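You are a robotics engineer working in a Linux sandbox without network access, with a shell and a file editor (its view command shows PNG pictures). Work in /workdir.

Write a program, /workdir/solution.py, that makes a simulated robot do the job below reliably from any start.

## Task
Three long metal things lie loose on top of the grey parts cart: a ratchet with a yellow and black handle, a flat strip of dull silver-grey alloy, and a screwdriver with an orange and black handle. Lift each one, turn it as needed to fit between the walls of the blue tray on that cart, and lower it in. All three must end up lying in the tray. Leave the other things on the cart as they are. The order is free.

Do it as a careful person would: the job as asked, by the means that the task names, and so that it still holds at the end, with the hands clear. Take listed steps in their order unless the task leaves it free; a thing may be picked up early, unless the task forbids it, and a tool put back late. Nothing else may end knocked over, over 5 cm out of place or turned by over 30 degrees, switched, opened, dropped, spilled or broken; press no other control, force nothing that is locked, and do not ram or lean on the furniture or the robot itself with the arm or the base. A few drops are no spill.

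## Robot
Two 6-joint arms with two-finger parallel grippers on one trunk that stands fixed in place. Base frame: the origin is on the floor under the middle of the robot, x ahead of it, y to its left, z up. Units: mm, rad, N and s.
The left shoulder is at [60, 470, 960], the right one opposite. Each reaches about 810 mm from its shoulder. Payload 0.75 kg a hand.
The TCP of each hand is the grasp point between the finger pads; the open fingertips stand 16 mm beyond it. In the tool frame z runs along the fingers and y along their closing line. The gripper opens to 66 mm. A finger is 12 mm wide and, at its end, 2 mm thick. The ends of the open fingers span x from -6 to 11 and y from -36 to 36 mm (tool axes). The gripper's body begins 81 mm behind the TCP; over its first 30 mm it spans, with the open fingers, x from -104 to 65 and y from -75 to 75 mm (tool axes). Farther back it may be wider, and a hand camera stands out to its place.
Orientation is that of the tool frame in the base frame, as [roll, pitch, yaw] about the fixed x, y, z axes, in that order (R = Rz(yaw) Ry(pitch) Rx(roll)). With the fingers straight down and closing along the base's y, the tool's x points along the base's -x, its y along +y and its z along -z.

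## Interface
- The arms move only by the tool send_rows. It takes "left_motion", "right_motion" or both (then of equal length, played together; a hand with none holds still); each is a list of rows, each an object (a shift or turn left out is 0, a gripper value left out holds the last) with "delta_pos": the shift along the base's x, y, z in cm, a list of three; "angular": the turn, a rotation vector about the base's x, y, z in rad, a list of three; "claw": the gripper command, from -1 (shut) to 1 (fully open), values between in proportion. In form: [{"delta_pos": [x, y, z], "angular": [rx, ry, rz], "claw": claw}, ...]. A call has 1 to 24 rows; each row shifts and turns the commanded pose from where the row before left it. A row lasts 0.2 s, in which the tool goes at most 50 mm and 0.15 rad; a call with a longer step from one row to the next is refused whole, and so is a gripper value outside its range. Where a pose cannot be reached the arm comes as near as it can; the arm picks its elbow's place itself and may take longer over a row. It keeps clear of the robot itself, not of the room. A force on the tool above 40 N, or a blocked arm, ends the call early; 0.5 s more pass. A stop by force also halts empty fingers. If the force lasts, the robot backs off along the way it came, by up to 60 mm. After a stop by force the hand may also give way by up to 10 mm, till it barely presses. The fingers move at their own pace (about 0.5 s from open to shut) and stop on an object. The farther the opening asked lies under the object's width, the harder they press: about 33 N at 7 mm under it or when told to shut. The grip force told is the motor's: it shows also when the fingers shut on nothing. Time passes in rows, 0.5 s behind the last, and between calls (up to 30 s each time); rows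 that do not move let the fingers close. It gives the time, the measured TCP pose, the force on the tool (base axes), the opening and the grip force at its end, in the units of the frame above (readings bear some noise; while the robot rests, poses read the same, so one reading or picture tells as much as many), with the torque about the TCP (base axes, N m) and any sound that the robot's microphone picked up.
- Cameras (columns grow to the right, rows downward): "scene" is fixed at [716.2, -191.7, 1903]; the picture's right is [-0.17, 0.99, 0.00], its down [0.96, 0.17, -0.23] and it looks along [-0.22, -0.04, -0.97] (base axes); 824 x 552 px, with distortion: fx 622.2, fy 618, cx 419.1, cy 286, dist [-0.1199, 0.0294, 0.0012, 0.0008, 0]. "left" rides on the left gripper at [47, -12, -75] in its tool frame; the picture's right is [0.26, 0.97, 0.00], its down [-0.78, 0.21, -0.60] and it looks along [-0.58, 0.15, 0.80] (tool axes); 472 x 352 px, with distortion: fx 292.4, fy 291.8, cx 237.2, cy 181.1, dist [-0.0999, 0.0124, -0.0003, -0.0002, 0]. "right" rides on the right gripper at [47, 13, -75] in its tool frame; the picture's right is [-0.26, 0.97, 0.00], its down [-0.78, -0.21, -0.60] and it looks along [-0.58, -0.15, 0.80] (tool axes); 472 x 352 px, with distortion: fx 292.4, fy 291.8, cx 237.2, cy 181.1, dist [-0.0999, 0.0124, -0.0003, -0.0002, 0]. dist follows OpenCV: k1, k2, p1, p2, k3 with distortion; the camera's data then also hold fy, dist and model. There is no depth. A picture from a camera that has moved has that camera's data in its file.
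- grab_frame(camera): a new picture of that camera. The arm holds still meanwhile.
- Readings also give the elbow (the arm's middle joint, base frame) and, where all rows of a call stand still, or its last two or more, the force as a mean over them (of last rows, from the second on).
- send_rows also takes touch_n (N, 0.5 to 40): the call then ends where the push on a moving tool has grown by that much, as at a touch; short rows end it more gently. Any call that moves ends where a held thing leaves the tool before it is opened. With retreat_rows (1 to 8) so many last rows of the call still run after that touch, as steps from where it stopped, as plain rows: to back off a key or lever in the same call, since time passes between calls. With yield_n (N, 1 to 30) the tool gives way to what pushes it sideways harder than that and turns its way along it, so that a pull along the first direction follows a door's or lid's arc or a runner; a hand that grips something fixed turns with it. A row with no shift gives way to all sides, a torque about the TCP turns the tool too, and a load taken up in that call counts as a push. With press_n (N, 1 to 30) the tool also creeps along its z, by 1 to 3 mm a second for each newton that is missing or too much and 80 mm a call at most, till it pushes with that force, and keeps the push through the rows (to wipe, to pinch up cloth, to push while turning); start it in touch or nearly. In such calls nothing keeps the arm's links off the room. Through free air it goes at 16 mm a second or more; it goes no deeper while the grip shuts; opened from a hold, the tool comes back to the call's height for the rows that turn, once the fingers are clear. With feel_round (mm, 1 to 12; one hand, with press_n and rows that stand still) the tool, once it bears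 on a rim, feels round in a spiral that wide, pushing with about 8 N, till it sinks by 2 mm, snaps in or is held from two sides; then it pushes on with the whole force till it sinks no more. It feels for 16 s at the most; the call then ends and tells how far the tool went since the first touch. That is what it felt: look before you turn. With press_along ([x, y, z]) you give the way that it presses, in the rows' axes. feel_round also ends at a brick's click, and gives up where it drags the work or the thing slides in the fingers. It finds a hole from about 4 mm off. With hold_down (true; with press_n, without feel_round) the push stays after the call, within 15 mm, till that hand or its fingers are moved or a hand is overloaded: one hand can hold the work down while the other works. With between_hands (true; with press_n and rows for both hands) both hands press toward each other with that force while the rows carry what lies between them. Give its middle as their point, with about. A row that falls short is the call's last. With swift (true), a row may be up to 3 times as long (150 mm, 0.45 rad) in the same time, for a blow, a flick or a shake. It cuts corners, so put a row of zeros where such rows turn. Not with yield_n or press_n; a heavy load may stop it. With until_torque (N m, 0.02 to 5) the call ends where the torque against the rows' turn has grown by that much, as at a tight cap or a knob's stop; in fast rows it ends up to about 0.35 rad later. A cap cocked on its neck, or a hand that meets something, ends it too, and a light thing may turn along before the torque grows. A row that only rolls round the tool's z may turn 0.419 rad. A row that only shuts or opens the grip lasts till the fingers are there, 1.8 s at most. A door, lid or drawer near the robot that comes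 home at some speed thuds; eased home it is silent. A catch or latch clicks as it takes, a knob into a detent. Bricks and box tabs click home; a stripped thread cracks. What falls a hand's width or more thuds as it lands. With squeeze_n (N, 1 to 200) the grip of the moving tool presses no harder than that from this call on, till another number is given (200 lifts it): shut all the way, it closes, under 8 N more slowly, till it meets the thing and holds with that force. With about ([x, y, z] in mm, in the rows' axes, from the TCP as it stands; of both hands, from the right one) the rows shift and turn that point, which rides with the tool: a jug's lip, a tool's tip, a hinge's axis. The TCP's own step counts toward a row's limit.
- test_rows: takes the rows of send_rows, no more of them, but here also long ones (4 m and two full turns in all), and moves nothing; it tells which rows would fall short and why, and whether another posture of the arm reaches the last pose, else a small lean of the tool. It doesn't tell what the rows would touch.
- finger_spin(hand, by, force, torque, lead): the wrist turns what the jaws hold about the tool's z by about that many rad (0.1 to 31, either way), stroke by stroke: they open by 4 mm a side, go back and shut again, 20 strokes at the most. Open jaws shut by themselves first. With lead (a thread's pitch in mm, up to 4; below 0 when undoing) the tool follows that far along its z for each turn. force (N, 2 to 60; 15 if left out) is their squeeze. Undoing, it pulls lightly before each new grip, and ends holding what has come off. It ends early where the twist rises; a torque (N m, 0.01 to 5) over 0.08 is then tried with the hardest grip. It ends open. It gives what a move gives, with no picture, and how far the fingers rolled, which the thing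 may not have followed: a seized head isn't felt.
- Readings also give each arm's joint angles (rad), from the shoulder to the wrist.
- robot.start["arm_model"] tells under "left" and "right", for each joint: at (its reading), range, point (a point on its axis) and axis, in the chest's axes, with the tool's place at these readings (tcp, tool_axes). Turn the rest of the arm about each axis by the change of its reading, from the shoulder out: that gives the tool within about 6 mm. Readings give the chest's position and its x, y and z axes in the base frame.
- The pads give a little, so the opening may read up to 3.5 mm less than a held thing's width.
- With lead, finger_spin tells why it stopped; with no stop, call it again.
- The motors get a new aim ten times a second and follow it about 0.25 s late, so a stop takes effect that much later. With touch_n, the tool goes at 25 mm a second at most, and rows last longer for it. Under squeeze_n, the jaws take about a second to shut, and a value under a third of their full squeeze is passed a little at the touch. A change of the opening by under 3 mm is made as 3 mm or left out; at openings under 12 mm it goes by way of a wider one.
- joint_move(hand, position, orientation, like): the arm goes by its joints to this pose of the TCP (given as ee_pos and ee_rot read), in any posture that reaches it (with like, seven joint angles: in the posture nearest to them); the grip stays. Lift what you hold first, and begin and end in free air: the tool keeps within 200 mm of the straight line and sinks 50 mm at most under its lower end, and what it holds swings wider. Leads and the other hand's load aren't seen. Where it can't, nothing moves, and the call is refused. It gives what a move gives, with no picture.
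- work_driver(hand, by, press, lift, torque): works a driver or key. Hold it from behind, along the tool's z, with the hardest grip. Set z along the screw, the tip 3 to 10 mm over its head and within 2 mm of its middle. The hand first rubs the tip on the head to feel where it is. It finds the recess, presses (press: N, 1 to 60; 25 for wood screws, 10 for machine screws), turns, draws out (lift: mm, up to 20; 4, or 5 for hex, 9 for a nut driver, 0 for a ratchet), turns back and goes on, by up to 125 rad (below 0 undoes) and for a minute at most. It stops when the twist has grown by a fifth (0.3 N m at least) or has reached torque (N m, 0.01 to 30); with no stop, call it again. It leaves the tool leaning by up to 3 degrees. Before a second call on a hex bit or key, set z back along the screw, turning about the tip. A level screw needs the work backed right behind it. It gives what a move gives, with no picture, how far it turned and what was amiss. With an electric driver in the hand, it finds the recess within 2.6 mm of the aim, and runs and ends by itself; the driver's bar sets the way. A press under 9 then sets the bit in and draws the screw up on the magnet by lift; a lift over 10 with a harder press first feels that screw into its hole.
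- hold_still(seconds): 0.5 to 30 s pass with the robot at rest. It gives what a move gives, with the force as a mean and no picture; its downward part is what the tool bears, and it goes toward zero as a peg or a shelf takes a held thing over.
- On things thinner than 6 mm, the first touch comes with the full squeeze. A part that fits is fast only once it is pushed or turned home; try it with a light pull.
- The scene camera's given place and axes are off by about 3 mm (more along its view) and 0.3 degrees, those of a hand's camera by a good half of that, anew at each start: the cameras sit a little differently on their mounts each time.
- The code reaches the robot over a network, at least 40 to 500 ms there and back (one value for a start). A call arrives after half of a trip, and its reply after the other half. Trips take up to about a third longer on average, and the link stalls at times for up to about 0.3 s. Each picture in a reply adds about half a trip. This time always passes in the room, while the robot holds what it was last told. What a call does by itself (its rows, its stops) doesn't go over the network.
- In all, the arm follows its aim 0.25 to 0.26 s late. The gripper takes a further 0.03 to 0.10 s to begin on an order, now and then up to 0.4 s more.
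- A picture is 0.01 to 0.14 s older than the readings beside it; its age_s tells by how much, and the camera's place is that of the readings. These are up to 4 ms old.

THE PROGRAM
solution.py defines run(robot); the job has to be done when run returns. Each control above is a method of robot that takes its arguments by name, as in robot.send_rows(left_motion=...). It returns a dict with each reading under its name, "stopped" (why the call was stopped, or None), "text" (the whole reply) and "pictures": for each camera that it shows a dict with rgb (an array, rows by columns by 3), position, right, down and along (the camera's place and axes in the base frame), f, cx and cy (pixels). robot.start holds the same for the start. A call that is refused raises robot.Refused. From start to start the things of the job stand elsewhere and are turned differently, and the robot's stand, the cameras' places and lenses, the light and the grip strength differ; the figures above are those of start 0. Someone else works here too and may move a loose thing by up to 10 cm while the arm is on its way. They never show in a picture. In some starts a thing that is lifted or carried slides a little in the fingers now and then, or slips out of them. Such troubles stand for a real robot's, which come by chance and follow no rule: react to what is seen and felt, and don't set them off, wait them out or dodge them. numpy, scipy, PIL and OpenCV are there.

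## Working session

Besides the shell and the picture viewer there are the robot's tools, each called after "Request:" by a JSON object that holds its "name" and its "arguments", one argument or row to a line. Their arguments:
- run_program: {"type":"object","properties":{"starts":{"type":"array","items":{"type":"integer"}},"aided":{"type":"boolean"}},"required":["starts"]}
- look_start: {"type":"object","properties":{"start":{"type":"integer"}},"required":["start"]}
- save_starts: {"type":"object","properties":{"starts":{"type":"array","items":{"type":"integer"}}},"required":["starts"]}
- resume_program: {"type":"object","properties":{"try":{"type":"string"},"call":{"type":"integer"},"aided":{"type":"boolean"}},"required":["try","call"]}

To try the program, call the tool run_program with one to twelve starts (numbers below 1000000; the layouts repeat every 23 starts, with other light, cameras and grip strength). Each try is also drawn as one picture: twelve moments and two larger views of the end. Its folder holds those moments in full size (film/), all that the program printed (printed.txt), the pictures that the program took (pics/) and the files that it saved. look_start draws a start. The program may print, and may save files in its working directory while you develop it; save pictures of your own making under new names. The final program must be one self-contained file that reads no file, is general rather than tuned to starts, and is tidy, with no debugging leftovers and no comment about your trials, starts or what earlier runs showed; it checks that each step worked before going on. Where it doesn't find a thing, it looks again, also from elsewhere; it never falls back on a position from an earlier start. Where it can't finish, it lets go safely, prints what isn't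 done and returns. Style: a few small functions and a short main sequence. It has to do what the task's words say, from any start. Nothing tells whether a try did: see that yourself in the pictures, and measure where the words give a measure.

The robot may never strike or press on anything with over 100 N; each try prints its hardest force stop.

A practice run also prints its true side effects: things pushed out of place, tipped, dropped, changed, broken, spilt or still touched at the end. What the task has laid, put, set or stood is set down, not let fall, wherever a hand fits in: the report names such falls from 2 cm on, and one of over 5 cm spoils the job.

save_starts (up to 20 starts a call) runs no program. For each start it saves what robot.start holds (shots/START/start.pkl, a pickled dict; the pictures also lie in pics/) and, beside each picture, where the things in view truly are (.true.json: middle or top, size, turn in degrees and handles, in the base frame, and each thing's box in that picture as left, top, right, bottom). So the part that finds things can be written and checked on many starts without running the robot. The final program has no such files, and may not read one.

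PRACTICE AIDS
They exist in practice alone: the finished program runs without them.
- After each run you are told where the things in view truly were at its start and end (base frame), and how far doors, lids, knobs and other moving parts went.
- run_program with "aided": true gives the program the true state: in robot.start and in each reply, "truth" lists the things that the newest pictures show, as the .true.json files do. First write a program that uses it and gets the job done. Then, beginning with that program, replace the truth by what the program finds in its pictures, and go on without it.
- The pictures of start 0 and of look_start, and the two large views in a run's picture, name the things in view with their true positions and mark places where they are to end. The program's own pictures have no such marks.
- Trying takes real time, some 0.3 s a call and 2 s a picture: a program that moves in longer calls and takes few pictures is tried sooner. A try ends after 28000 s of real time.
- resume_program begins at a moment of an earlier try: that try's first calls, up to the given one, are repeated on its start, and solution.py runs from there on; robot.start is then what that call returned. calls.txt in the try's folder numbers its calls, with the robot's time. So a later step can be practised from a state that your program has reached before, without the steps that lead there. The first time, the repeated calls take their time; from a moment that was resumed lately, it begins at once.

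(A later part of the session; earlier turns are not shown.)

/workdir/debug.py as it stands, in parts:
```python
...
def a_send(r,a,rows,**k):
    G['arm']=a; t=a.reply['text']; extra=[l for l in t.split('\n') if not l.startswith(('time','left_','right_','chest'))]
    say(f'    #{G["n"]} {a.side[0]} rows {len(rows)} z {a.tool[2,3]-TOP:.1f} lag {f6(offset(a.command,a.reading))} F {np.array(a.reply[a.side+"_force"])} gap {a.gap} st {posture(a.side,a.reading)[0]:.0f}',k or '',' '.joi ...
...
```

```bash
cd /workdir && head -60 runs/007_start2/trace.txt | cut -c1-230; echo ......; head -95 runs/007_start5/trace.txt | cut -c1-200
```

```text
      TRUE ratchet (580.0, 7.0, 804.0) uvz [ 0.  0. 16.] yaw 0.0 tilt 0 z 0.0..33.0
      TRUE tray (461.0, 114.0, 811.0) uvz [-0.  0. 23.] yaw -42.0 tilt 0 z 0.0..45.0
      TRUE strip (608.0, 217.0, 795.0) uvz [ 40.3 174.9   7. ] yaw 0.0 tilt 0 z 0.0..14.0
      TRUE screwdriver (374.0, -44.0, 803.0) uvz [  41.1 -175.6   15. ] yaw 0.0 tilt 0 z 0.0..31.0
    #1 l rows 6 z 273.7 lag [3.2 -3.2 1.7 | -0.2 0.2 -0.2] F [11.7 -2.7  5.2] gap 66.0 st 391  left joints allow a turn about the tool's z of: [3.142, -2.793]
    #2 r rows 7 z 270.2 lag [2.9 -0.4 -1.8 | -0.7 1.0 0.1] F [ 0.2 -0.3 -9.2] gap 66.0 st 390  right joints allow a turn about the tool's z of: [2.793, -3.142]
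  find #3 cart 0.64 [603.5 -12.9 788. ] 138.1
  find #3 tray 0.87 [461.2 114.3 788. ] 48.3
  find #3 strip 0.85 [608.1 218.  795. ] 137.9
  find #3 ratchet 0.46 [583.8   8.  800. ] -131.2
  find #3 screwdriver 0.60 [373.2 -41.7 803. ] -41.9
PLAN #3 ratch  12.5 r s  33 p -35 at  -8 -43 | st 560 tw    7 r   6 c 10 | st 550 tw  -14 r   4 c  5
    #4 r rows 2 z 271.2 lag [2.3 0.4 -0.8 | -0.8 0.7 0.2] F [ 1.8 -1.1 -8.1] gap 29.0 st 390  right joints allow a turn about the tool's z of: [2.793, -3.142]
    #5 r rows 24 z 106.8 lag [-3.7 -6.9 -3.9 | -1.0 0.3 -0.3] F [-15.1 -13.5   1.5] gap 29.0 st 512  right joints allow a turn about the tool's z of: [3.142, -2.967]
    #6 r rows 5 z 85.6 lag [-2.7 -5.0 -5.0 | -0.8 0.2 -0.2] F [-15.1 -14.1   2.4] gap 29.0 st 517  right joints allow a turn about the tool's z of: [3.142, -2.967]
      TRUE ratchet (644.0, 10.0, 804.0) uvz [205.6  45.2  16. ] yaw -97.0 tilt 0 z 0.0..33.0
   locate #7 err [7.9 -6.2 -0.2 | -0.8 -2.9 1.0] {'cart': (0.47, 72), 'tray': (0.92, 35), 'ratch': (0.01, 149)}
  pick False 7
    #8 r rows 2 z 86.5 lag [-1.7 -4.2 -3.9 | -0.6 0.1 -0.2] F [-17.7 -15.1  -0.2] gap 37.0 st 518  right joints allow a turn about the tool's z of: [3.142, -2.967]
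    #9 r rows 9 z 165.4 lag [4.0 -1.4 -20.3 | -1.4 1.0 -0.6] F [15.2 13.3 -1.9] gap 37.0 st 504  right joints allow a turn about the tool's z of: [3.142, -2.967]
    #10 r rows 20 z 272.8 lag [4.9 1.0 1.0 | -0.7 -0.1 0.5] F [11.6  3.2  4.2] gap 37.0 st 391  right joints allow a turn about the tool's z of: [2.793, -3.142]
  find #11 cart 0.64 [603.5 -12.9 788. ] 138.2
  find #11 tray 0.88 [461.2 114.3 788. ] 48.2
  find #11 strip 0.85 [608.1 218.  795. ] 137.9
  find #11 ratchet 0.45 [647.3  10.8 800. ] -139.4
  find #11 screwdriver 0.60 [373.2 -41.7 803. ] -41.9
PLAN #11 ratch  24.8 r s  32 p -58 at   5   0 | st 560 tw    9 r   1 c 28 | st 517 tw -125 r   1 c  2
    #12 r rows 2 z 273.7 lag [4.0 0.5 1.7 | -0.7 -0.1 0.4] F [12.4  3.5  5.4] gap 29.0 st 391  right joints allow a turn about the tool's z of: [2.793, -3.142]
    #13 r rows 24 z 199.4 lag [-147.5 -337.4 117.8 | -39.9 27.0 -31.4] F [-5.8 -3.5  1.3] gap 29.0 st 375  right joints allow a turn about the tool's z of: [2.618, -3.316]
    #14 r rows 24 z 142.7 lag [-22.4 -180.3 61.1 | -25.6 -0.9 -18.1] F [-11.7  -8.6   2.9] gap 29.0 st 412  right joints allow a turn about the tool's z of: [2.094, -3.84]
    #15 r rows 21 z 78.7 lag [-1.0 -5.5 -2.9 | -0.7 0.1 -1.2] F [-13.5  -7.7   5. ] gap 29.0 st 479  right joints allow a turn about the tool's z of: [0.175, -5.934]
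    #16 r rows 17 z 61.7 lag [-3.4 -7.2 -0.2 | -1.6 0.3 -1.7] F [-14.4 -11.6   5.5] gap 29.0 st 484  right joints allow a turn about the tool's z of: [0.0, -5.934]
   locate #17 err [-5.9 8.3 7.6 | -0.7 -3.0 0.8] {'cart': (0.26, 165), 'tray': (0.4, 51), 'strip': (0.26, 104), 'ratch': (0.07, 163)}
  pick False 17
    #18 r rows 2 z 69.4 lag [-3.2 -6.7 -0.1 | -1.4 0.1 -1.9] F [-13.2 -10.8   4.6] gap 37.0 st 484  right joints allow a turn about the tool's z of: [0.0, -5.934]
    #19 r rows 16 z 130.3 lag [-0.2 -4.2 -14.9 | -2.2 0.5 -1.5] F [14.4  9.7 -7. ] gap 37.0 st 434  right joints allow a turn about the tool's z of: [0.349, -5.934]
    #20 r rows 24 z 195.0 lag [178.7 107.0 -84.6 | -17.3 -36.5 28.8] F [12.3  7.2 -1.9] gap 37.0 st 381  right joints allow a turn about the tool's z of: [2.443, -3.491]
    #21 r rows 24 z 256.5 lag [22.7 -2.5 -23.1 | -10.2 -2.3 7.5] F [-0.4  0.8 -8.7] gap 37.0 st 380  right joints allow a turn about the tool's z of: [2.793, -3.142]
    #22 r rows 6 z 281.0 lag [-1.4 -1.1 1.4 | -2.4 1.3 1.0] F [ 0.4  1.4 -9.6] gap 37.0 st 391  right joints allow a turn about the tool's z of: [2.793, -3.142]
  find #23 cart 0.64 [603.5 -12.9 788. ] 138.1
  find #23 tray 0.87 [461.2 114.3 788. ] 48.3
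  find #23 strip 0.85 [608.1 218.  795. ] 137.9
  find #23 ratchet 0.47 [647.4  10.6 800. ] -139.4
  find #23 screwdriver 0.60 [373.3 -42.2 803. ] -42.1
PLAN #23 ratch  24.8 r s  31 p -57 at   5   0 | st 562 tw  -11 r   5 c 27 | st 519 tw -109 r   3 c  2
    #24 r rows 2 z 273.7 lag [-1.4 -0.9 1.7 | -2.2 1.3 0.9] F [ -0.3   1.5 -10.7] gap 29.0 st 391  right joints allow a turn about the tool's z of: [2.793, -3.142]
    #25 r rows 24 z 160.7 lag [-114.5 -147.6 77.1 | 1.1 30.3 -16.4] F [-10.9  -8.9  -0.6] gap 29.0 st 393  right joints allow a turn about the tool's z of: [2.967, -3.142]
    #26 r rows 20 z 84.7 lag [-2.8 -6.4 1.1 | -1.2 0.3 -1.4] F [-8.3 -7.   9.2] gap 29.0 st 481  right joints allow a turn about the tool's z of: [1.396, -5.061]
    #27 r rows 24 z 78.7 lag [-8.4 -11.7 18.9 | -2.4 -0.1 -2.1] F [-10.9  -5.8   8.6] gap 29.0 st 482  right joints allow a turn about the tool's z of: [1.222, -5.236]
    #28 r rows 24 z 70.1 lag [-6.9 -8.0 10.3 | -1.8 0.1 -1.8] F [-13.4  -5.    8.3] gap 29.0 st 485  right joints allow a turn about the tool's z of: [0.873, -5.585]
    #29 r rows 24 z 61.9 lag [-5.2 -6.0 2.1 | -1.4 -0.1 -1.1] F [-14.6  -6.9   7.9] gap 29.0 st 487  right joints allow a turn about the tool's z of: [0.524, -5.76]
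    #30 r rows 1 z 61.9 lag [-5.2 -6.0 2.1 | -1.5 -0.1 -1.0] F [-14.3  -5.7   7.7] gap 29.0 st 487  right joints allow a turn about the tool's z of: [0.524, -5.76]
   locate #31 err [-10.9 5.0 5.4 | -0.0 -5.2 1.1] {'cart': (0.2, 185), 'tray': (0.35, 39), 'strip': (0.22, 107), 'ratch': (0.07, 160)}
  pick False 31
    #32 r rows 2 z 67.1 lag [-5.2 -5.4 1.9 | -1.4 -0.2 -0.8] F [-13.6  -6.5   8.1] gap 37.0 st 487  right joints allow a turn about the tool's z of: [0.524, -5.76]
    #33 r rows 15 z 127.9 lag [0.1 -6.7 -10.8 | -1.9 0.3 -1.2] F [14.6  8.5 -8.1] gap 37.0 st 434  right joints allow a turn about the tool's z of: [0.873, -5.585]
    #34 r rows 24 z 201.7 lag [0.0 0.0 0.0 | 0.0 0.0 0.0] F [11.4  6.9 -3.4] gap 37.0 st 380  right hand out of reach, approached as far as the arm can: row 24 (row 24: joint 6 at its end (1 is at the shoulder); short by 8.0 mm an
  find #35 cart 0.64 [603.5 -12.9 788. ] 138.1
  find #35 tray 0.88 [461.1 114.3 788. ] 48.3
  find #35 strip 0.85 [608.1 218.  795. ] 137.9
......
      TRUE ratchet (594.0, 55.0, 804.0) uvz [ 0. -0. 16.] yaw 0.0 tilt 0 z 0.0..33.0
      TRUE tray (480.0, 167.0, 811.0) uvz [ 0. -0. 23.] yaw -44.0 tilt 0 z 0.0..45.0
      TRUE strip (631.0, 264.0, 795.0) uvz [ 41.2 174.7   7. ] yaw 0.0 tilt 0 z 0.0..14.0
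      TRUE screwdriver (386.0, 15.0, 803.0) uvz [  38.  -174.6   15. ] yaw 0.0 tilt 0 z 0.0..31.0
    #1 l rows 5 z 272.3 lag [3.2 -1.5 0.3 | 0.0 0.2 -0.3] F [10.3 -3.1  2.9] gap 65.9 st 390  left joints allow a turn about the tool's z of: [3.142, -2.793]
    #2 r rows 10 z 278.7 lag [4.0 3.1 6.7 | 0.8 0.4 0.0] F [13.2  2.7  3.2] gap 65.9 st 396  right joints allow a turn about the tool's z of: [2.793, -3.142]
  find #3 cart 0.54 [613.  29. 788.] 135.5
  find #3 tray 0.77 [476.6 164.3 788. ] 45.8
  find #3 strip 0.68 [628.  259.8 795. ] 135.2
  find #3 ratchet 0.47 [592.1  52.1 800. ] -136.0
  find #3 screwdriver 0.55 [382.   11.8 803. ] -44.3
PLAN #3 ratch  17.7 l s  33 p  -3 at  -1 -46 | st 533 tw  -97 r  42 c  2 | st 424 tw  -89 r  40 c 16
    #4 l rows 2 z 272.0 lag [2.3 -0.4 0.0 | -0.1 0.4 -0.3] F [ 9.8 -4.   2. ] gap 28.9 st 389  left joints allow a turn about the tool's z of: [3.142, -2.793]
    #5 l rows 24 z 157.4 lag [-58.5 201.4 50.3 | 5.0 16.6 49.8] F [-10.3   8.    0.2] gap 28.9 st 414  left joints allow a turn about the tool's z of: [2.269, -3.665]
    #6 l rows 14 z 105.4 lag [-2.7 5.3 -1.7 | 1.0 1.7 0.1] F [-10.8  10.5   2.7] gap 28.9 st 481  left joints allow a turn about the tool's z of: [1.222, -4.712]
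    #7 l rows 5 z 82.6 lag [-2.5 4.5 -2.5 | 1.0 1.9 -0.4] F [-7.9  9.1  3.4] gap 28.9 st 482  left joints allow a turn about the tool's z of: [1.222, -4.712]
   locate #8 err [-4.5 -4.8 3.0 | -1.4 -0.4 -1.0] {'cart': (0.42, 214), 'tray': (0.94, 33), 'ratch': (0.32, 129), 'screw': (0.01, 8)}
    #9 l rows 11 z 61.7 lag [-3.5 4.1 -1.8 | 0.7 1.4 -0.5] F [-12.6  11.8   2.4] gap 28.9 st 500  left joints allow a turn about the tool's z of: [1.396, -4.712]
   miss [-1.0 -0.4 0.7 | -0.3 -0.5 -0.1]
   locate #10 err [-5.8 -5.3 3.3 | -1.4 -0.6 -1.2] {'cart': (0.46, 211), 'tray': (0.94, 32), 'ratch': (0.31, 168), 'screw': (0.1, 18)}
    #11 l rows 4 z 48.0 lag [-3.0 0.6 4.0 | 0.1 1.3 -0.6] F [-14.1  11.5   5.9] gap 28.5 st 520  left joints allow a turn about the tool's z of: [1.396, -4.712]
    #12 l rows 2 z 47.3 lag [-2.1 -2.1 3.3 | -0.5 1.4 -0.1] F [-0.8 -1.8  4.9] gap 27.4 st 520  left joints allow a turn about the tool's z of: [1.396, -4.712]
    #13 l rows 2 z 47.3 lag [-1.4 -5.0 3.3 | -0.8 1.3 -0.0] F [  7.2 -10.4   4. ] gap 27.0 st 520  left joints allow a turn about the tool's z of: [1.396, -4.712]
    #14 l rows 1 z 47.1 lag [-1.5 -6.7 3.1 | -1.0 1.3 -0.2] F [ 12.7 -13.4   3.9] gap 27.0 st 519  left joints allow a turn about the tool's z of: [1.396, -4.712]
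   miss [-0.0 -1.7 4.9 | -0.2 -0.0 -0.2]
      TRUE tray (480.0, 169.0, 811.0) uvz [ 0.  0. 23.] yaw -45.0 tilt 0 z 0.0..45.0
   locate #15 err [-5.6 -6.7 1.9 | -1.6 -0.2 -1.5] {'cart': (0.51, 165), 'tray': (0.94, 30), 'ratch': (0.31, 186), 'screw': (0.12, 14)}
    #16 l rows 6 z 44.3 lag [-1.4 -5.5 20.1 | -1.3 0.3 -0.6] F [-14.7  10.5  14.6] gap 27.4 st 527  left joints allow a turn about the tool's z of: [1.396, -4.712]
   miss [0.1 1.2 17.0 | -0.3 -0.9 -0.4]
      TRUE tray (482.0, 166.0, 815.0) uvz [ 0.  0. 27.] yaw -44.0 tilt 3 z 0.0..53.0
   slide #17 ratchet 0.5 guess in tray [   0.2 -161.1   12. ]
    #18 l rows 2 z 40.4 lag [-0.6 -4.6 16.2 | -1.2 0.6 -0.2] F [-4.5  3.3 10.8] gap 21.8 st 528  left joints allow a turn about the tool's z of: [1.396, -4.712]
    #19 l rows 4 z 34.8 lag [3.1 -3.7 31.1 | -2.0 -0.7 -0.1] F [-14.8  11.3  19.4] gap 21.5 st 535  left joints allow a turn about the tool's z of: [1.396, -4.712]
    #20 l rows 2 z 21.2 lag [1.0 -1.9 17.5 | -1.1 0.1 -0.4] F [-1.4  1.4 11.2] gap 0.0 st 535  left joints allow a turn about the tool's z of: [1.396, -4.712]
  pick False 20
    #21 l rows 2 z 22.4 lag [0.0 0.0 0.0 | 0.0 0.0 0.0] F [ 0.6 -1.6  0. ] gap 8.1 st 535  left hand out of reach, approached as far as the arm can: row 1 (row 1: the arm can't take that pose from thi
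    #22 l rows 10 z 73.0 lag [-3.9 4.6 -41.3 | 0.7 0.8 -0.1] F [ 14.4 -12.3  -6.8] gap 8.1 st 488  left joints allow a turn about the tool's z of: [1.396, -4.712]
    #23 l rows 24 z 205.9 lag [51.1 -35.1 -68.0 | 12.1 -1.3 -34.3] F [12.6 -6.4  1.6] gap 8.1 st 376  left joints allow a turn about the tool's z of: [2.793, -3.142]
    #24 l rows 8 z 252.9 lag [-1.6 2.4 -21.0 | 2.1 2.1 -0.8] F [ 2.6 -2.2 -7.8] gap 8.1 st 375  left joints allow a turn about the tool's z of: [3.142, -2.793]
      TRUE ratchet (593.0, 57.0, 804.0) uvz [155.6  -1.3  16. ] yaw -94.0 tilt 0 z 0.0..33.0
      TRUE tray (463.0, 188.0, 811.0) uvz [-0.  0. 23.] yaw -44.0 tilt 0 z 0.0..45.0
      TRUE strip (621.0, 275.0, 795.0) uvz [ 53.2 172.3   7. ] yaw 0.0 tilt 0 z 0.0..14.0
      TRUE screwdriver (375.0, 25.0, 803.0) uvz [  49.9 -178.4   15. ] yaw 0.0 tilt 0 z 0.0..31.0
  find #25 cart 0.52 [602.4  39.4 788. ] 135.4
  find #25 tray 0.62 [458.9 185.1 788. ] 45.8
  find #25 strip 0.67 [617.4 270.2 795. ] 135.2
  find #25 ratchet 0.48 [590.2  53.  800. ] -139.1
  find #25 screwdriver 0.52 [371.3  22.2 803. ] -44.3
PLAN #25 ratch  13.3 l s  33 p  -2 at  -2 -44 | st 572 tw -100 r  28 c  5 | st 435 tw  -95 r  27 c 23
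    #26 l rows 2 z 251.9 lag [-1.6 2.8 -20.1 | 2.1 2.1 -0.5] F [-3.5  2.7 -3.7] gap 28.9 st 376  left joints allow a turn about the tool's z of: [3.142, -2.793]
    #27 l rows 24 z 150.9 lag [-66.1 181.8 31.8 | 4.1 8.7 49.1] F [-11.2   7.9  -0.2] gap 28.9 st 446  left joints allow a turn about the tool's z of: [2.094, -3.84]
    #28 l rows 13 z 98.8 lag [-3.4 8.0 -20.3 | -0.2 -0.3 0.3] F [-9.9  8.6  1.3] gap 28.9 st 530  left joints allow a turn about the tool's z of: [1.222, -4.712]
    #29 l rows 2 z 95.2 lag [-3.4 7.8 -19.7 | -0.5 -0.7 0.0] F [-15.8  13.4  -1. ] gap 28.9 st 539  left joints allow a turn about the tool's z of: [1.222, -4.712]
   locate #30 err [-4.8 -3.8 -1.9 | -2.7 0.2 0.3] {'cart': (0.47, 147), 'tray': (0.93, 34), 'ratch': (0.28, 138)}
    #31 l rows 7 z 67.8 lag [-4.1 6.4 -20.1 | -0.3 -0.6 -0.0] F [-17.5  15.9   0.9] gap 28.9 st 558  left joints allow a turn about the tool's z of: [1.222, -4.712]
   miss [-0.8 -1.4 -0.4 | 0.2 0.1 -0.1]
   locate #32 err [-6.5 -4.7 -1.7 | -2.5 0.1 -0.3] {'cart': (0.53, 127), 'tray': (0.53, 17), 'ratch': (0.28, 174), 'screw': (0.05, 12)}
    #33 l rows 4 z 44.3 lag [-6.5 4.5 -22.0 | 0.0 -0.2 -0.4] F [-19.5  14.    1.5] gap 28.9 st 567  left joints allow a turn about the tool's z of: [1.222, -4.712]
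    #34 l rows 1 z 45.2 lag [-5.6 3.0 -21.1 | -0.0 -0.3 -0.6] F [-0.3  0.4  4.2] gap 28.9 st 568  left joints allow a turn about the tool's z of: [1.222, -4.712]
   miss [0.9 -1.5 -1.0 | -0.1 -0.1 -0.2]
   locate #35 err [-4.7 -8.3 -0.4 | -2.3 -0.2 -0.4] {'cart': (0.5, 72), 'ratch': (0.27, 196), 'screw': (0.06, 8)}
    #36 l rows 3 z 27.7 lag [-7.4 4.5 -21.9 | -0.0 -0.3 -0.6] F [-19.2  14.9   2.4] gap 28.9 st 568  left joints allow a turn about the tool's z of: [1.222, -4.712]
    #37 l rows 1 z 27.7 lag [-6.0 4.0 -21.9 | -0.3 -0.6 -0.5] F [-21.1  17.6   1.8] gap 28.9 st 571  left joints allow a turn about the tool's z of: [1.222, -4.712]
   miss [1.5 -0.6 -0.8 | -0.3 -0.3 0.1]
   slide #38 ratchet -0.6 guess in tray [  -3.2 -186.2   12. ]
    #39 l rows 2 z 28.2 lag [-5.8 4.0 -21.4 | -0.4 -0.4 -0.3] F [-21.1  17.1   2.8] gap 22.9 st 572  left joints allow a turn about the tool's z of: [1.222, -4.712]
    #40 l rows 2 z 20.2 lag [-5.8 4.9 -20.9 | -0.4 -0.1 -0.1] F [-21.5  17.9   2.6] gap 22.9 st 575  left joints allow a turn about the tool's z of: [1.222, -4.712]
    #41 l rows 2 z 19.4 lag [-4.9 4.6 -21.7 | -0.4 -0.3 -0.1] F [ 5.4 -4.3  3.1] gap 15.5 st 575  left joints allow a turn about the tool's z of: [1.222, -4.712]
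    #42 l rows 11 z 64.1 lag [-7.4 8.7 -57.3 | 1.6 2.0 0.1] F [ 9.1 -7.7 -9.3] gap 14.8 st 573  left joints allow a turn about the tool's z of: [1.222, -4.712]
    #43 l rows 7 z 100.2 lag [-4.8 7.9 -56.8 | 1.8 2.0 -0.0] F [ 17.9 -13.8  -7.4] gap 14.8 st 573  left joints allow a turn about the tool's z of: [1.222, -4.712]
  pick True 43
    #44 l rows 7 z 121.4 lag [-5.8 3.7 -38.3 | 1.2 1.4 -0.4] F [ 13.9 -12.   -5.3] gap 14.8 st 455  left joints allow a turn about the tool's z of: [1.396, -4.538]
      TRUE ratchet (493.0, 149.0, 906.0) uvz [ 48.7  -7.2 118. ] yaw -88.0 tilt 13 z 94.0..143.0
   inhand #45 [-0.3 0.5 3.1 | 0.0 1.9 0.0]
   locate #45 err [-4.7 -8.1 -0.6 | -1.7 -0.5 -0.6] {'cart': (0.44, 49), 'screw': (0.02, 5)}
   slide #46 ratchet -0.6 guess in tray [ -5.7 -46.6 113.6]
    #47 l rows 6 z 104.8 lag [-4.9 2.8 -16.5 | -0.2 -0.8 -0.3] F [-0.5 -0.6  2.6] gap 14.8 st 444  left joints allow a turn about the tool's z of: [1.396, -4.712]
   miss [0.9 -1.0 21.9 | -1.5 -2.2 0.1]
      TRUE ratchet (495.0, 152.0, 890.0) uvz [ 48.   -3.7 102. ] yaw -88.0 tilt 11 z 78.0..125.0
   inhand #48 [-0.4 -0.4 4.3 | 0.0 0.8 -0.4]
   locate #48 err [-4.8 -8.2 -0.6 | -1.7 -0.5 -0.6] {'cart': (0.36, 54)}
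   slide #49 ratchet -0.2 guess in tray [ -2.6 -45.7  97.4]
    #50 l rows 8 z 51.7 lag [-6.2 4.1 -17.7 | -0.5 -0.5 -0.4] F [-6.8  3.5  0.6] gap 14.8 st 440  left joints allow a turn about the tool's z of: [1.396, -4.712]
   miss [-1.2 1.3 -1.2 | -0.2 0.2 -0.1]
      TRUE ratchet (493.0, 155.0, 835.0) uvz [44.5 -2.9 47. ] yaw -88.0 tilt 14 z 24.0..71.0
   inhand #51 [0.4 1.1 1.4 | 0.0 4.6 0.4]
   locate #51 err [-2.7 -8.5 0.3 | -2.2 -0.6 -0.9] {'cart': (0.57, 61), 'tray': (0.92, 61), 'screw': (0.05, 5)}
   slide #52 ratchet 2.0 guess in tray [  0.  -44.3  44.3]
    #53 l rows 5 z 34.4 lag [-4.1 6.3 -16.2 | -0.5 -0.4 0.1] F [ 2.3 -1.6  3.7] gap 14.8 st 439  left joints allow a turn about the tool's z of: [1.396, -4.538]
    #54 l rows 1 z 33.6 lag [-4.8 5.7 -17.0 | -0.2 -0.4 -0.0] F [ 2.4 -1.3  3.8] gap 14.8 st 439  left joints allow a turn about the tool's z of: [1.396, -4.538]
   miss [-0.7 -0.7 0.6 | 0.3 -0.1 -0.1]
    #55 l rows 2 z 27.6 lag [-3.6 2.6 -9.4 | -0.7 -1.1 -0.2] F [1.1 0.6 9.8] gap 14.8 st 438  left joints allow a turn about the tool's z of: [1.396, -4.538]
  put True 55
    #56 l rows 2 z 27.5 lag [-3.1 3.0 -9.5 | -0.5 -1.3 -0.2] F [-0.7  1.8 -1.1] gap 22.9 st 438  left joints allow a turn about the tool's z of: [1.396, -4.538]
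    #57 l rows 10 z 106.9 lag [-4.4 2.4 -31.7 | 0.4 0.2 -0.3] F [10.5 -9.4 -4.6] gap 22.9 st 425  left joints allow a turn about the tool's z of: [1.396, -4.538]
```

View /workdir/runs/007_start5/film.png

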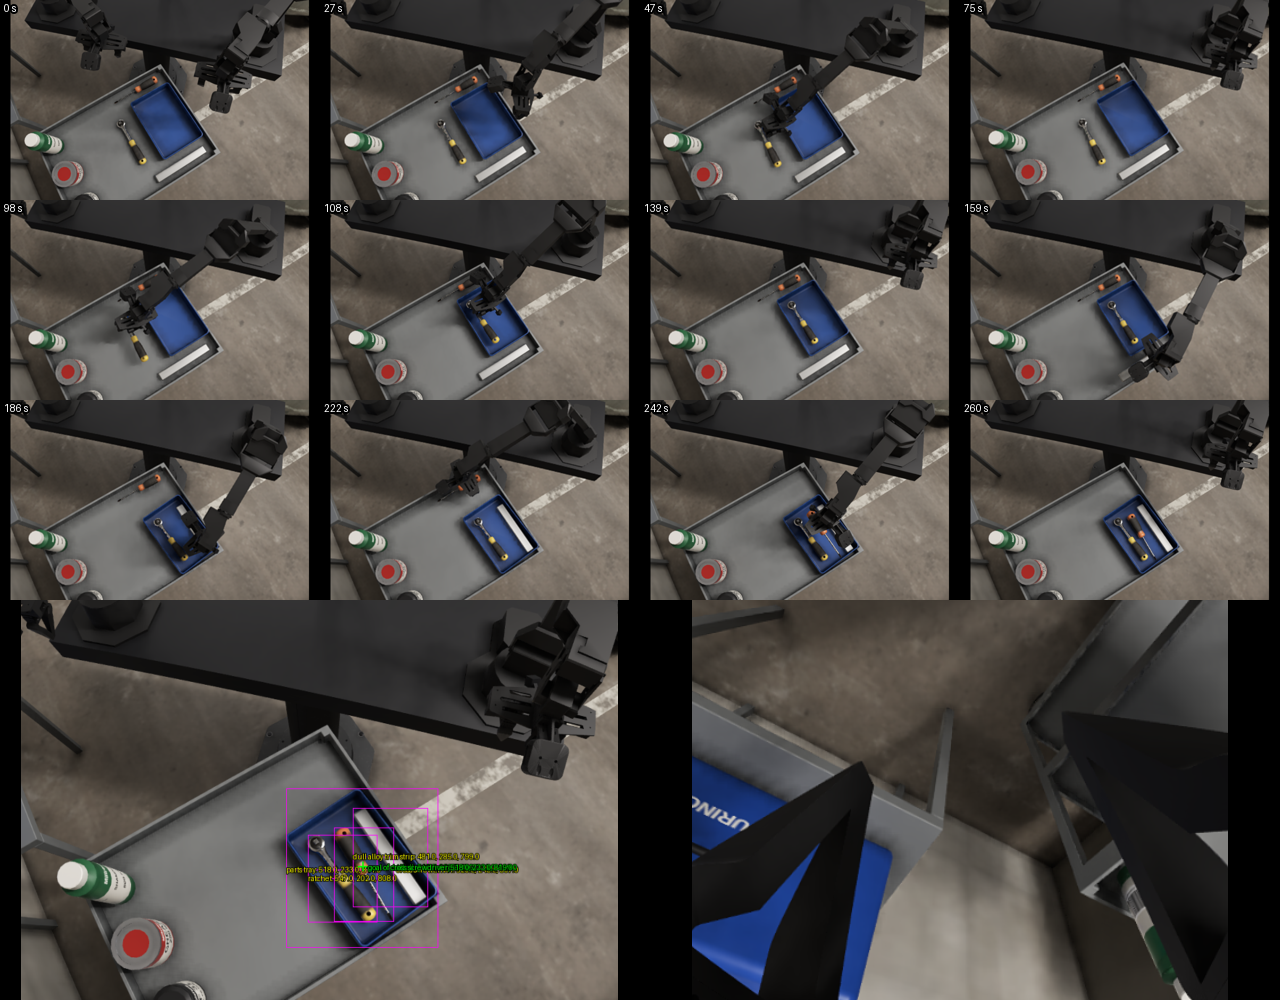

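```bash
cd /workdir && sed -i "s/not l.startswith(('time','left_','right_','chest'))/not l.startswith(('time','left_','right_','chest')) and 'joints allow' not in l/" debug.py; f(){ sed 's/ *\(left\|right\) joints allow.*//' $1; }; f runs/007_start5/trace.txt | sed -n '96,175p' | cut -c1-260; echo .....; f runs/007_start2/trace.txt | sed -n '/PLAN #59/,/PLAN #79/p' | cut -c1-260; grep -h "out of reach\|stopped" runs/007_*/trace.txt | sed 's/.*gap//' | cut -c1-330
```

```text
    #58 l rows 24 z 231.1 lag [12.4 -16.7 -41.2 | 5.8 1.3 -20.0] F [ 5.8 -1.9 -4.7] gap 22.9 st 371
    #59 l rows 4 z 252.2 lag [-2.6 2.1 -20.1 | 2.1 2.0 -0.6] F [ 1.6 -1.4 -8.2] gap 22.9 st 375
      TRUE ratchet (490.0, 156.0, 808.0) uvz [41.7 -4.3 20. ] yaw -90.0 tilt 0 z 4.0..37.0
  find #60 cart 0.52 [602.4  39.4 788. ] 135.4
  find #60 tray 0.57 [459. 185. 788.] 45.8
  find #60 strip 0.67 [617.4 270.2 795. ] 135.2
  find #60 ratchet 0.39 [489.7 148.6 800. ] -130.8
  find #60 screwdriver 0.52 [372.8  23.6 803. ] -42.0
PLAN #60 strip  11.3 l s  24 p  -9 at  -0  46 | st 547 tw  -30 r   1 c  1 | st 492 tw -107 r   9 c  8
    #61 l rows 2 z 252.2 lag [-2.7 2.5 -19.8 | 2.1 2.0 -0.5] F [-4.5  1.9 -3.5] gap 45.9 st 375
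    #62 l rows 18 z 108.8 lag [-4.5 5.5 -17.8 | 1.8 -0.1 0.5] F [-21.7   6.6  -2.5] gap 45.9 st 547
    #63 l rows 3 z 101.5 lag [-5.4 4.3 -18.0 | 2.0 0.3 0.3] F [-21.    5.6  -0.3] gap 45.9 st 551
   locate #64 err [-5.1 -7.7 1.6 | 0.7 -2.3 -0.3] {'cart': (0.59, 290), 'tray': (0.81, 30), 'strip': (0.83, 160), 'ratch': (0.49, 115)}
    #65 l rows 6 z 71.3 lag [-7.0 4.0 -18.8 | 1.7 0.0 -0.1] F [-22.2   5.7   0. ] gap 45.9 st 554
   miss [-1.6 -0.3 -0.8 | -0.3 -0.2 -0.4]
   locate #66 err [-5.7 -6.0 1.4 | 0.6 -3.0 -0.5] {'cart': (0.65, 248), 'tray': (0.72, 30), 'strip': (0.77, 181), 'ratch': (0.36, 61)}
    #67 l rows 5 z 47.6 lag [-5.6 5.4 -18.6 | 1.6 -0.1 0.1] F [-21.5   6.5   1.2] gap 45.9 st 560
    #68 l rows 1 z 47.5 lag [-3.8 5.7 -18.7 | 1.4 -0.3 0.2] F [4.4 0.1 3.9] gap 45.9 st 560
   miss [1.8 0.2 0.1 | -0.2 -0.2 0.1]
   locate #69 err [-5.8 -4.4 1.0 | 0.1 -3.0 -0.7] {'cart': (0.66, 217), 'tray': (0.55, 30), 'strip': (0.78, 199), 'ratch': (0.75, 28)}
    #70 l rows 4 z 30.0 lag [-5.2 5.1 -16.3 | 1.6 -0.3 0.2] F [-8.4  3.1  4.3] gap 45.9 st 560
   miss [-1.4 -0.5 2.4 | 0.2 0.0 -0.0]
   slide #71 strip -0.7 guess in tray [171.5 -54.2   7. ]
    #72 l rows 2 z 27.2 lag [-5.7 5.1 -19.1 | 1.6 0.1 0.2] F [-23.7   6.1   0.4] gap 40.0 st 561
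    #73 l rows 2 z 21.5 lag [-4.4 4.3 -15.4 | 1.5 -0.5 0.4] F [1.  0.3 4.8] gap 39.6 st 561
    #74 l rows 2 z 21.5 lag [-4.4 4.2 -15.4 | 1.4 -0.5 0.3] F [ 4.7 -2.1  6. ] gap 31.4 st 561
    #75 l rows 12 z 69.1 lag [-8.3 4.8 -44.1 | 2.3 2.3 -0.2] F [-0.9  0.  -7.5] gap 31.4 st 574
    #76 l rows 6 z 97.0 lag [-6.7 3.9 -44.8 | 2.4 2.5 -0.0] F [17.8 -4.6 -4.7] gap 31.4 st 575
  pick True 76
    #77 l rows 24 z 112.8 lag [2.2 4.6 -32.7 | 0.3 0.5 4.4] F [19.  -8.6 -4.3] gap 31.4 st 516
    #78 l rows 1 z 113.5 lag [-2.1 5.2 -32.0 | 0.2 1.0 0.5] F [18.8 -9.2 -4.5] gap 31.4 st 515
      TRUE strip (439.0, 222.0, 888.0) uvz [-41.    7.1 100. ] yaw -88.0 tilt 7 z 84.0..115.0
   inhand #79 [-5.0 0.1 2.7 | 0.0 -0.5 0.7]
   locate #79 err [-7.5 -3.4 -1.6 | -2.5 -2.6 1.0] {'cart': (0.52, 102), 'tray': (0.4, 43), 'ratch': (0.52, 144), 'screw': (0.22, 37)}
   slide #80 strip -83.5 guess in tray [  7.9  43.5 101.2]
    #81 l rows 13 z 95.3 lag [-5.8 2.7 -17.4 | -0.9 -0.3 0.1] F [-20.9   7.6  -2.9] gap 31.4 st 539
    #82 l rows 3 z 95.1 lag [-5.7 2.0 -17.6 | -0.7 -0.3 -0.3] F [-20.9   7.1  -2.6] gap 31.4 st 547
   miss [0.1 -0.7 14.4 | 0.3 -0.0 -0.4]
      TRUE strip (490.0, 278.0, 871.0) uvz [-44.5  82.7  83. ] yaw -91.0 tilt 10 z 72.0..94.0
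   inhand #83 [8.9 0.2 2.0 | 0.0 -2.3 0.7]
   locate #83 err [-5.4 -1.0 -1.6 | -1.9 -1.4 1.1] {'cart': (0.44, 132), 'tray': (0.72, 94), 'ratch': (0.42, 44), 'screw': (0.02, 65)}
   slide #84 strip 11.2 guess in tray [72.1 45.5 84.6]
    #85 l rows 14 z 43.5 lag [-4.4 5.0 -24.7 | -0.1 0.4 -0.2] F [13.4 -7.3 -0.9] gap 31.4 st 509
    #86 l rows 2 z 38.1 lag [-5.8 6.2 -30.1 | 0.3 0.8 -0.3] F [17.1 -7.9 -3.3] gap 31.4 st 506
   miss [-1.4 1.3 -12.6 | 0.3 0.4 -0.1]
      TRUE strip (431.0, 219.0, 812.0) uvz [-44.5  -0.7  24. ] yaw -91.0 tilt 12 z 4.0..44.0
   inhand #87 [-5.5 0.2 3.2 | 0.0 5.0 0.4]
   locate #87 err [-2.3 -1.1 -0.7 | -2.6 -1.3 1.8] {'cart': (0.36, 106), 'tray': (0.77, 63), 'ratch': (0.88, 24), 'screw': (0.07, 129)}
   slide #88 strip -94.1 guess in tray [ 4.8 44.9 28.7]
    #89 l rows 12 z 43.0 lag [-9.2 -2.7 -17.8 | -1.0 -0.3 -0.3] F [-22.6   4.9   0.3] gap 31.4 st 529
    #90 l rows 3 z 42.6 lag [-12.6 -11.3 -18.2 | -1.7 0.1 -0.6] F [-24.3   1.1   1.1] gap 31.4 st 534
    #91 l rows 2 z 41.9 lag [-15.0 -18.3 -18.9 | -2.4 0.7 -1.5] F [-24.3  -3.1   0.4] gap 31.4 st 536
    #92 l rows 3 z 40.0 lag [-17.3 -24.8 -20.8 | -2.9 1.1 -2.2] F [  9.4 -19.1   7.2] gap 31.4 st 535
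    #93 l rows 2 z 39.0 lag [-18.5 -30.1 -21.8 | -3.1 1.2 -2.5] F [  7.7 -21.6   4.6] gap 31.8 st 535
   miss [-1.2 -5.2 8.3 | -0.2 0.1 -0.3]
    #94 l rows 4 z 30.6 lag [-13.9 -28.0 -8.9 | -3.3 -0.0 -2.3] F [ -4.4 -14.9  11.6] gap 31.8 st 532
  put True 94
    #95 l rows 2 z 27.0 lag [-3.9 -2.8 -12.5 | -1.1 -1.1 -0.6] F [ 0.5 -2.5  6.3] gap 38.9 st 532
    #96 l rows 10 z 110.0 lag [-6.1 2.0 -38.2 | -0.1 1.8 -0.2] F [-0.4 -0.6 -7.6] gap 39.2 st 565
    #97 l rows 24 z 235.0 lag [42.3 -24.6 -36.3 | -0.5 0.9 -19.7] F [12.5 -3.9  2.8] gap 39.2 st 395
    #98 l rows 4 z 255.0 lag [1.2 -0.2 -16.3 | 1.8 1.2 -0.7] F [10.6 -3.7  3.8] gap 39.2 st 379
      TRUE ratchet (547.0, 202.0, 808.0) uvz [49.5 69.3 20. ] yaw -85.0 tilt 0 z 4.0..37.0
      TRUE tray (518.0, 233.0, 811.0) uvz [ 0.  0. 23.] yaw -41.0 tilt 0 z 0.0..45.0
      TRUE strip (481.0, 285.0, 799.0) uvz [-62.  15.  11.] yaw -93.0 tilt 0 z 4.0..18.0
  find #99 cart 0.52 [602.2  39.9 788. ] 135.5
  find #99 tray 0.60 [513.5 230.2 788. ] 48.8
  find #99 strip 0.85 [477.5 280.4 795. ] 46.3
  find #99 ratchet 0.39 [547.  195.8 800. ] -127.8
  find #99 screwdriver 0.54 [372.9  24.1 803. ] -41.8
PLAN #99 screw   0.6 l s -40 p  -3 at   0  -0 | st 510 tw    6 r  -9 c  8 | st 483 tw   76 r  -8 c 14
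    #100 l rows 2 z 256.3 lag [0.1 0.2 -15.7 | 1.6 1.2 -0.6] F [-2.  -0.6 -1. ] gap 46.2 st 378
    #101 l rows 19 z 112.8 lag [-3.4 5.2 -16.2 | 2.3 -0.7 0.0] F [-11.9  15.3  -2. ] gap 46.2 st 527
    #102 l rows 4 z 106.0 lag [-5.0 2.4 -14.3 | 2.4 -0.8 -0.8] F [-3.4  1.9  2.8] gap 46.2 st 528
   locate #103 err [-4.5 -5.5 6.2 | -3.0 -0.1 0.3] {'cart': (0.7, 178), 'tray': (0.88, 33), 'screw': (0.43, 216)}
    #104 l rows 7 z 75.4 lag [-4.0 1.7 -13.4 | 1.4 -0.7 -0.7] F [ 2.1 -2.9  4.9] gap 46.2 st 524
   miss [1.0 -0.8 0.9 | -1.0 0.2 0.1]
   locate #105 err [-5.0 -6.5 4.8 | -3.5 -0.7 0.7] {'cart': (0.7, 99), 'tray': (0.77, 18), 'screw': (0.47, 251)}
    #106 l rows 5 z 49.6 lag [-2.1 4.4 -13.7 | 1.7 -0.5 -0.5] F [-1.3  3.5  4.4] gap 46.2 st 523
    #107 l rows 1 z 47.5 lag [-3.0 5.6 -15.8 | 2.0 -0.3 -0.4] F [-8.6 11.8  2. ] gap 46.2 st 523
   miss [-0.9 1.2 -2.3 | 0.4 0.3 0.1]
.....
PLAN #59 strip  22.9 l s  35 p -13 at  -1  44 | st 541 tw  -22 r  -4 c -1 | st 541 tw   97 r  -9 c  8
    #60 l rows 2 z 273.3 lag [2.9 -1.4 1.3 | -0.2 0.2 -0.1] F [ 0.   0.9 -0.9] gap 46.0 st 390
    #61 l rows 18 z 121.8 lag [-1.6 1.5 -3.9 | -0.0 0.9 0.3] F [-22.7   9.5  -4. ] gap 46.0 st 539
    #62 l rows 4 z 107.7 lag [2.1 -0.2 3.0 | -0.5 0.4 0.2] F [ 5.8 -2.1  6.1] gap 46.0 st 538
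   locate #63 err [1.7 2.5 1.5 | 2.1 -0.7 -1.2] {'cart': (0.65, 277), 'tray': (0.92, 67), 'strip': (0.79, 149), 'ratch': (0.14, 8)}
    #64 l rows 7 z 69.0 lag [1.8 -0.4 0.4 | 0.1 0.4 -0.3] F [0.4 0.8 4.7] gap 46.0 st 534
   miss [-0.3 -0.2 -2.6 | 0.6 0.0 -0.4]
   locate #65 err [3.7 4.4 0.5 | 1.7 -0.7 -1.1] {'cart': (0.64, 308), 'tray': (0.86, 89), 'strip': (0.77, 180), 'ratch': (0.23, 11)}
    #66 l rows 3 z 50.3 lag [1.0 1.8 3.4 | -0.1 0.5 -0.0] F [-8.9  4.   8.1] gap 45.8 st 534
    #67 l rows 1 z 50.4 lag [1.6 2.8 3.5 | -0.4 0.4 0.3] F [-23.2  11.7   5.6] gap 46.0 st 535
   miss [0.6 1.0 3.1 | -0.3 -0.1 0.4]
   locate #68 err [4.4 5.2 0.3 | 1.1 -0.1 -1.0] {'cart': (0.61, 304), 'tray': (0.81, 84), 'strip': (0.78, 193), 'ratch': (0.25, 12)}
    #69 l rows 4 z 49.3 lag [7.5 -1.0 24.9 | -1.2 -1.6 0.2] F [-20.9   8.8  19.9] gap 45.8 st 538
    #70 l rows 2 z 49.6 lag [12.0 -4.2 25.2 | -1.6 -3.1 -0.7] F [-12.9   5.1  14.5] gap 46.6 st 539
    #71 l rows 2 z 49.3 lag [12.6 -4.5 24.9 | -1.2 -3.3 -1.4] F [-5.6  4.1 17.4] gap 46.6 st 539
   miss [0.6 -0.3 21.4 | 0.4 -0.2 -0.7]
      TRUE ratchet (655.0, 0.0, 804.0) uvz [208.1  -1.   16. ] yaw -97.0 tilt 0 z 0.0..33.0
      TRUE tray (504.0, 137.0, 811.0) uvz [-0.  0. 23.] yaw -42.0 tilt 0 z 0.0..45.0
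      TRUE strip (632.0, 224.0, 795.0) uvz [ 36.9 150.3   7. ] yaw 0.0 tilt 0 z 0.0..14.0
      TRUE screwdriver (385.0, -53.0, 803.0) uvz [  38.7 -220.8   15. ] yaw 0.0 tilt 0 z 0.0..31.0
   slide #72 strip -2.6 guess in tray [150.7 -38.    7. ]
    #73 l rows 2 z 49.3 lag [13.7 -2.6 24.9 | -1.1 -3.2 -0.6] F [-1.   1.8 14.9] gap 40.2 st 540
    #74 l rows 5 z 50.2 lag [0.0 0.0 0.0 | 0.0 0.0 0.0] F [ 9.3 -5.2  5.1] gap 39.6 st 540
    #75 l rows 2 z 50.0 lag [-7.8 -15.6 -0.2 | -0.7 0.7 -0.7] F [ 0.6 -8.6  0.5] gap 3.5 st 540
  pick False 75
    #76 l rows 2 z 49.8 lag [-6.3 -11.5 -0.4 | -0.5 0.6 -0.7] F [ 1.5 -6.3  2.2] gap 12.6 st 539
    #77 l rows 10 z 138.1 lag [-1.1 -1.1 -19.5 | 0.7 2.0 -0.4] F [-2.9  0.3 -8.9] gap 11.5 st 547
    #78 l rows 16 z 279.0 lag [9.5 -3.1 6.7 | 1.0 -0.7 -0.4] F [12.6 -4.7  4.7] gap 11.5 st 397
      TRUE ratchet (661.0, -6.0, 804.0) uvz [212.4  -1.2  16. ] yaw -97.0 tilt 0 z 0.0..33.0
      TRUE tray (511.0, 136.0, 811.0) uvz [-0.  0. 23.] yaw -42.0 tilt 0 z 0.0..45.0
      TRUE strip (638.0, 218.0, 795.0) uvz [ 39.5 145.9   7. ] yaw 0.0 tilt 0 z 0.0..14.0
      TRUE screwdriver (391.0, -59.0, 803.0) uvz [  41.3 -225.2   15. ] yaw 0.0 tilt 0 z 0.0..31.0
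  find #79 cart 0.65 [620.8 -28.4 788. ] 138.2
  find #79 tray 0.84 [510.8 137.  788. ] 48.3
  find #79 strip 0.67 [638.2 218.7 795. ] 138.0
  find #79 ratchet 0.46 [664.6  -4.6 800. ] -139.4
  find #79 screwdriver 0.59 [390.5 -57.2 803. ] -41.9
PLAN #79 strip  24.3 l s  34 p -17 at   1  44 | st 542 tw  -24 r  -2 c -2 | st 545 tw   99 r  -8 c  7
 37.0 st 380  right hand out of reach, approached as far as the arm can: row 24 (row 24: joint 6 at its end (1 is at the shoulder); short by 8.0 mm and 0.035 rad) right joints allow a turn about the tool's z of: [0.0, -6.109]
 37.0 st 424  right hand out of reach, approached as far as the arm can: row 3 (row 3: the arm can't take that pose from this posture; short by 5.0 mm and 0.017 rad) right joints allow a turn about the tool's z of: [5.236, -1.745]
 29.0 st 453  right hand out of reach, approached as far as the arm can: row 4 (row 4: joint 6 at its end (1 is at the shoulder); short by 6.0 mm and 0.035 rad) right joints allow a turn about the tool's z of: [6.109, 0.0]
 33.4 st 478  right joints allow a turn about the tool's z of: [4.887, -1.047] stops so far: 1, the hardest at 53 N stopped in row 9 (right hand): the force on the tool passed its limit at 53 N (the readings are from after the stop); the commanded pose is now the measured one
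 39.6 st 540  left joints allow a turn about the tool's z of: [2.618, -3.316] stops so far: 2, the hardest at 53 N stopped in row 5 (left hand): the force on the tool passed its limit at 40 N (the readings are from after the stop); the commanded pose is now the measured one
 40.3 st 544  left joints allow a turn about the tool's z of: [2.618, -3.316] stops so far: 3, the hardest at 53 N stopped in row 5 (left hand): the force on the tool passed its limit at 40 N (the readings are from after the stop); the commanded pose is now the measured one
 8.1 st 535  left hand out of reach, approached as far as the arm can: row 1 (row 1: the arm can't take that pose from this posture; short by 0.0 mm and 0.052 rad) left joints allow a turn about the tool's z of: [1.396, -4.712]
```

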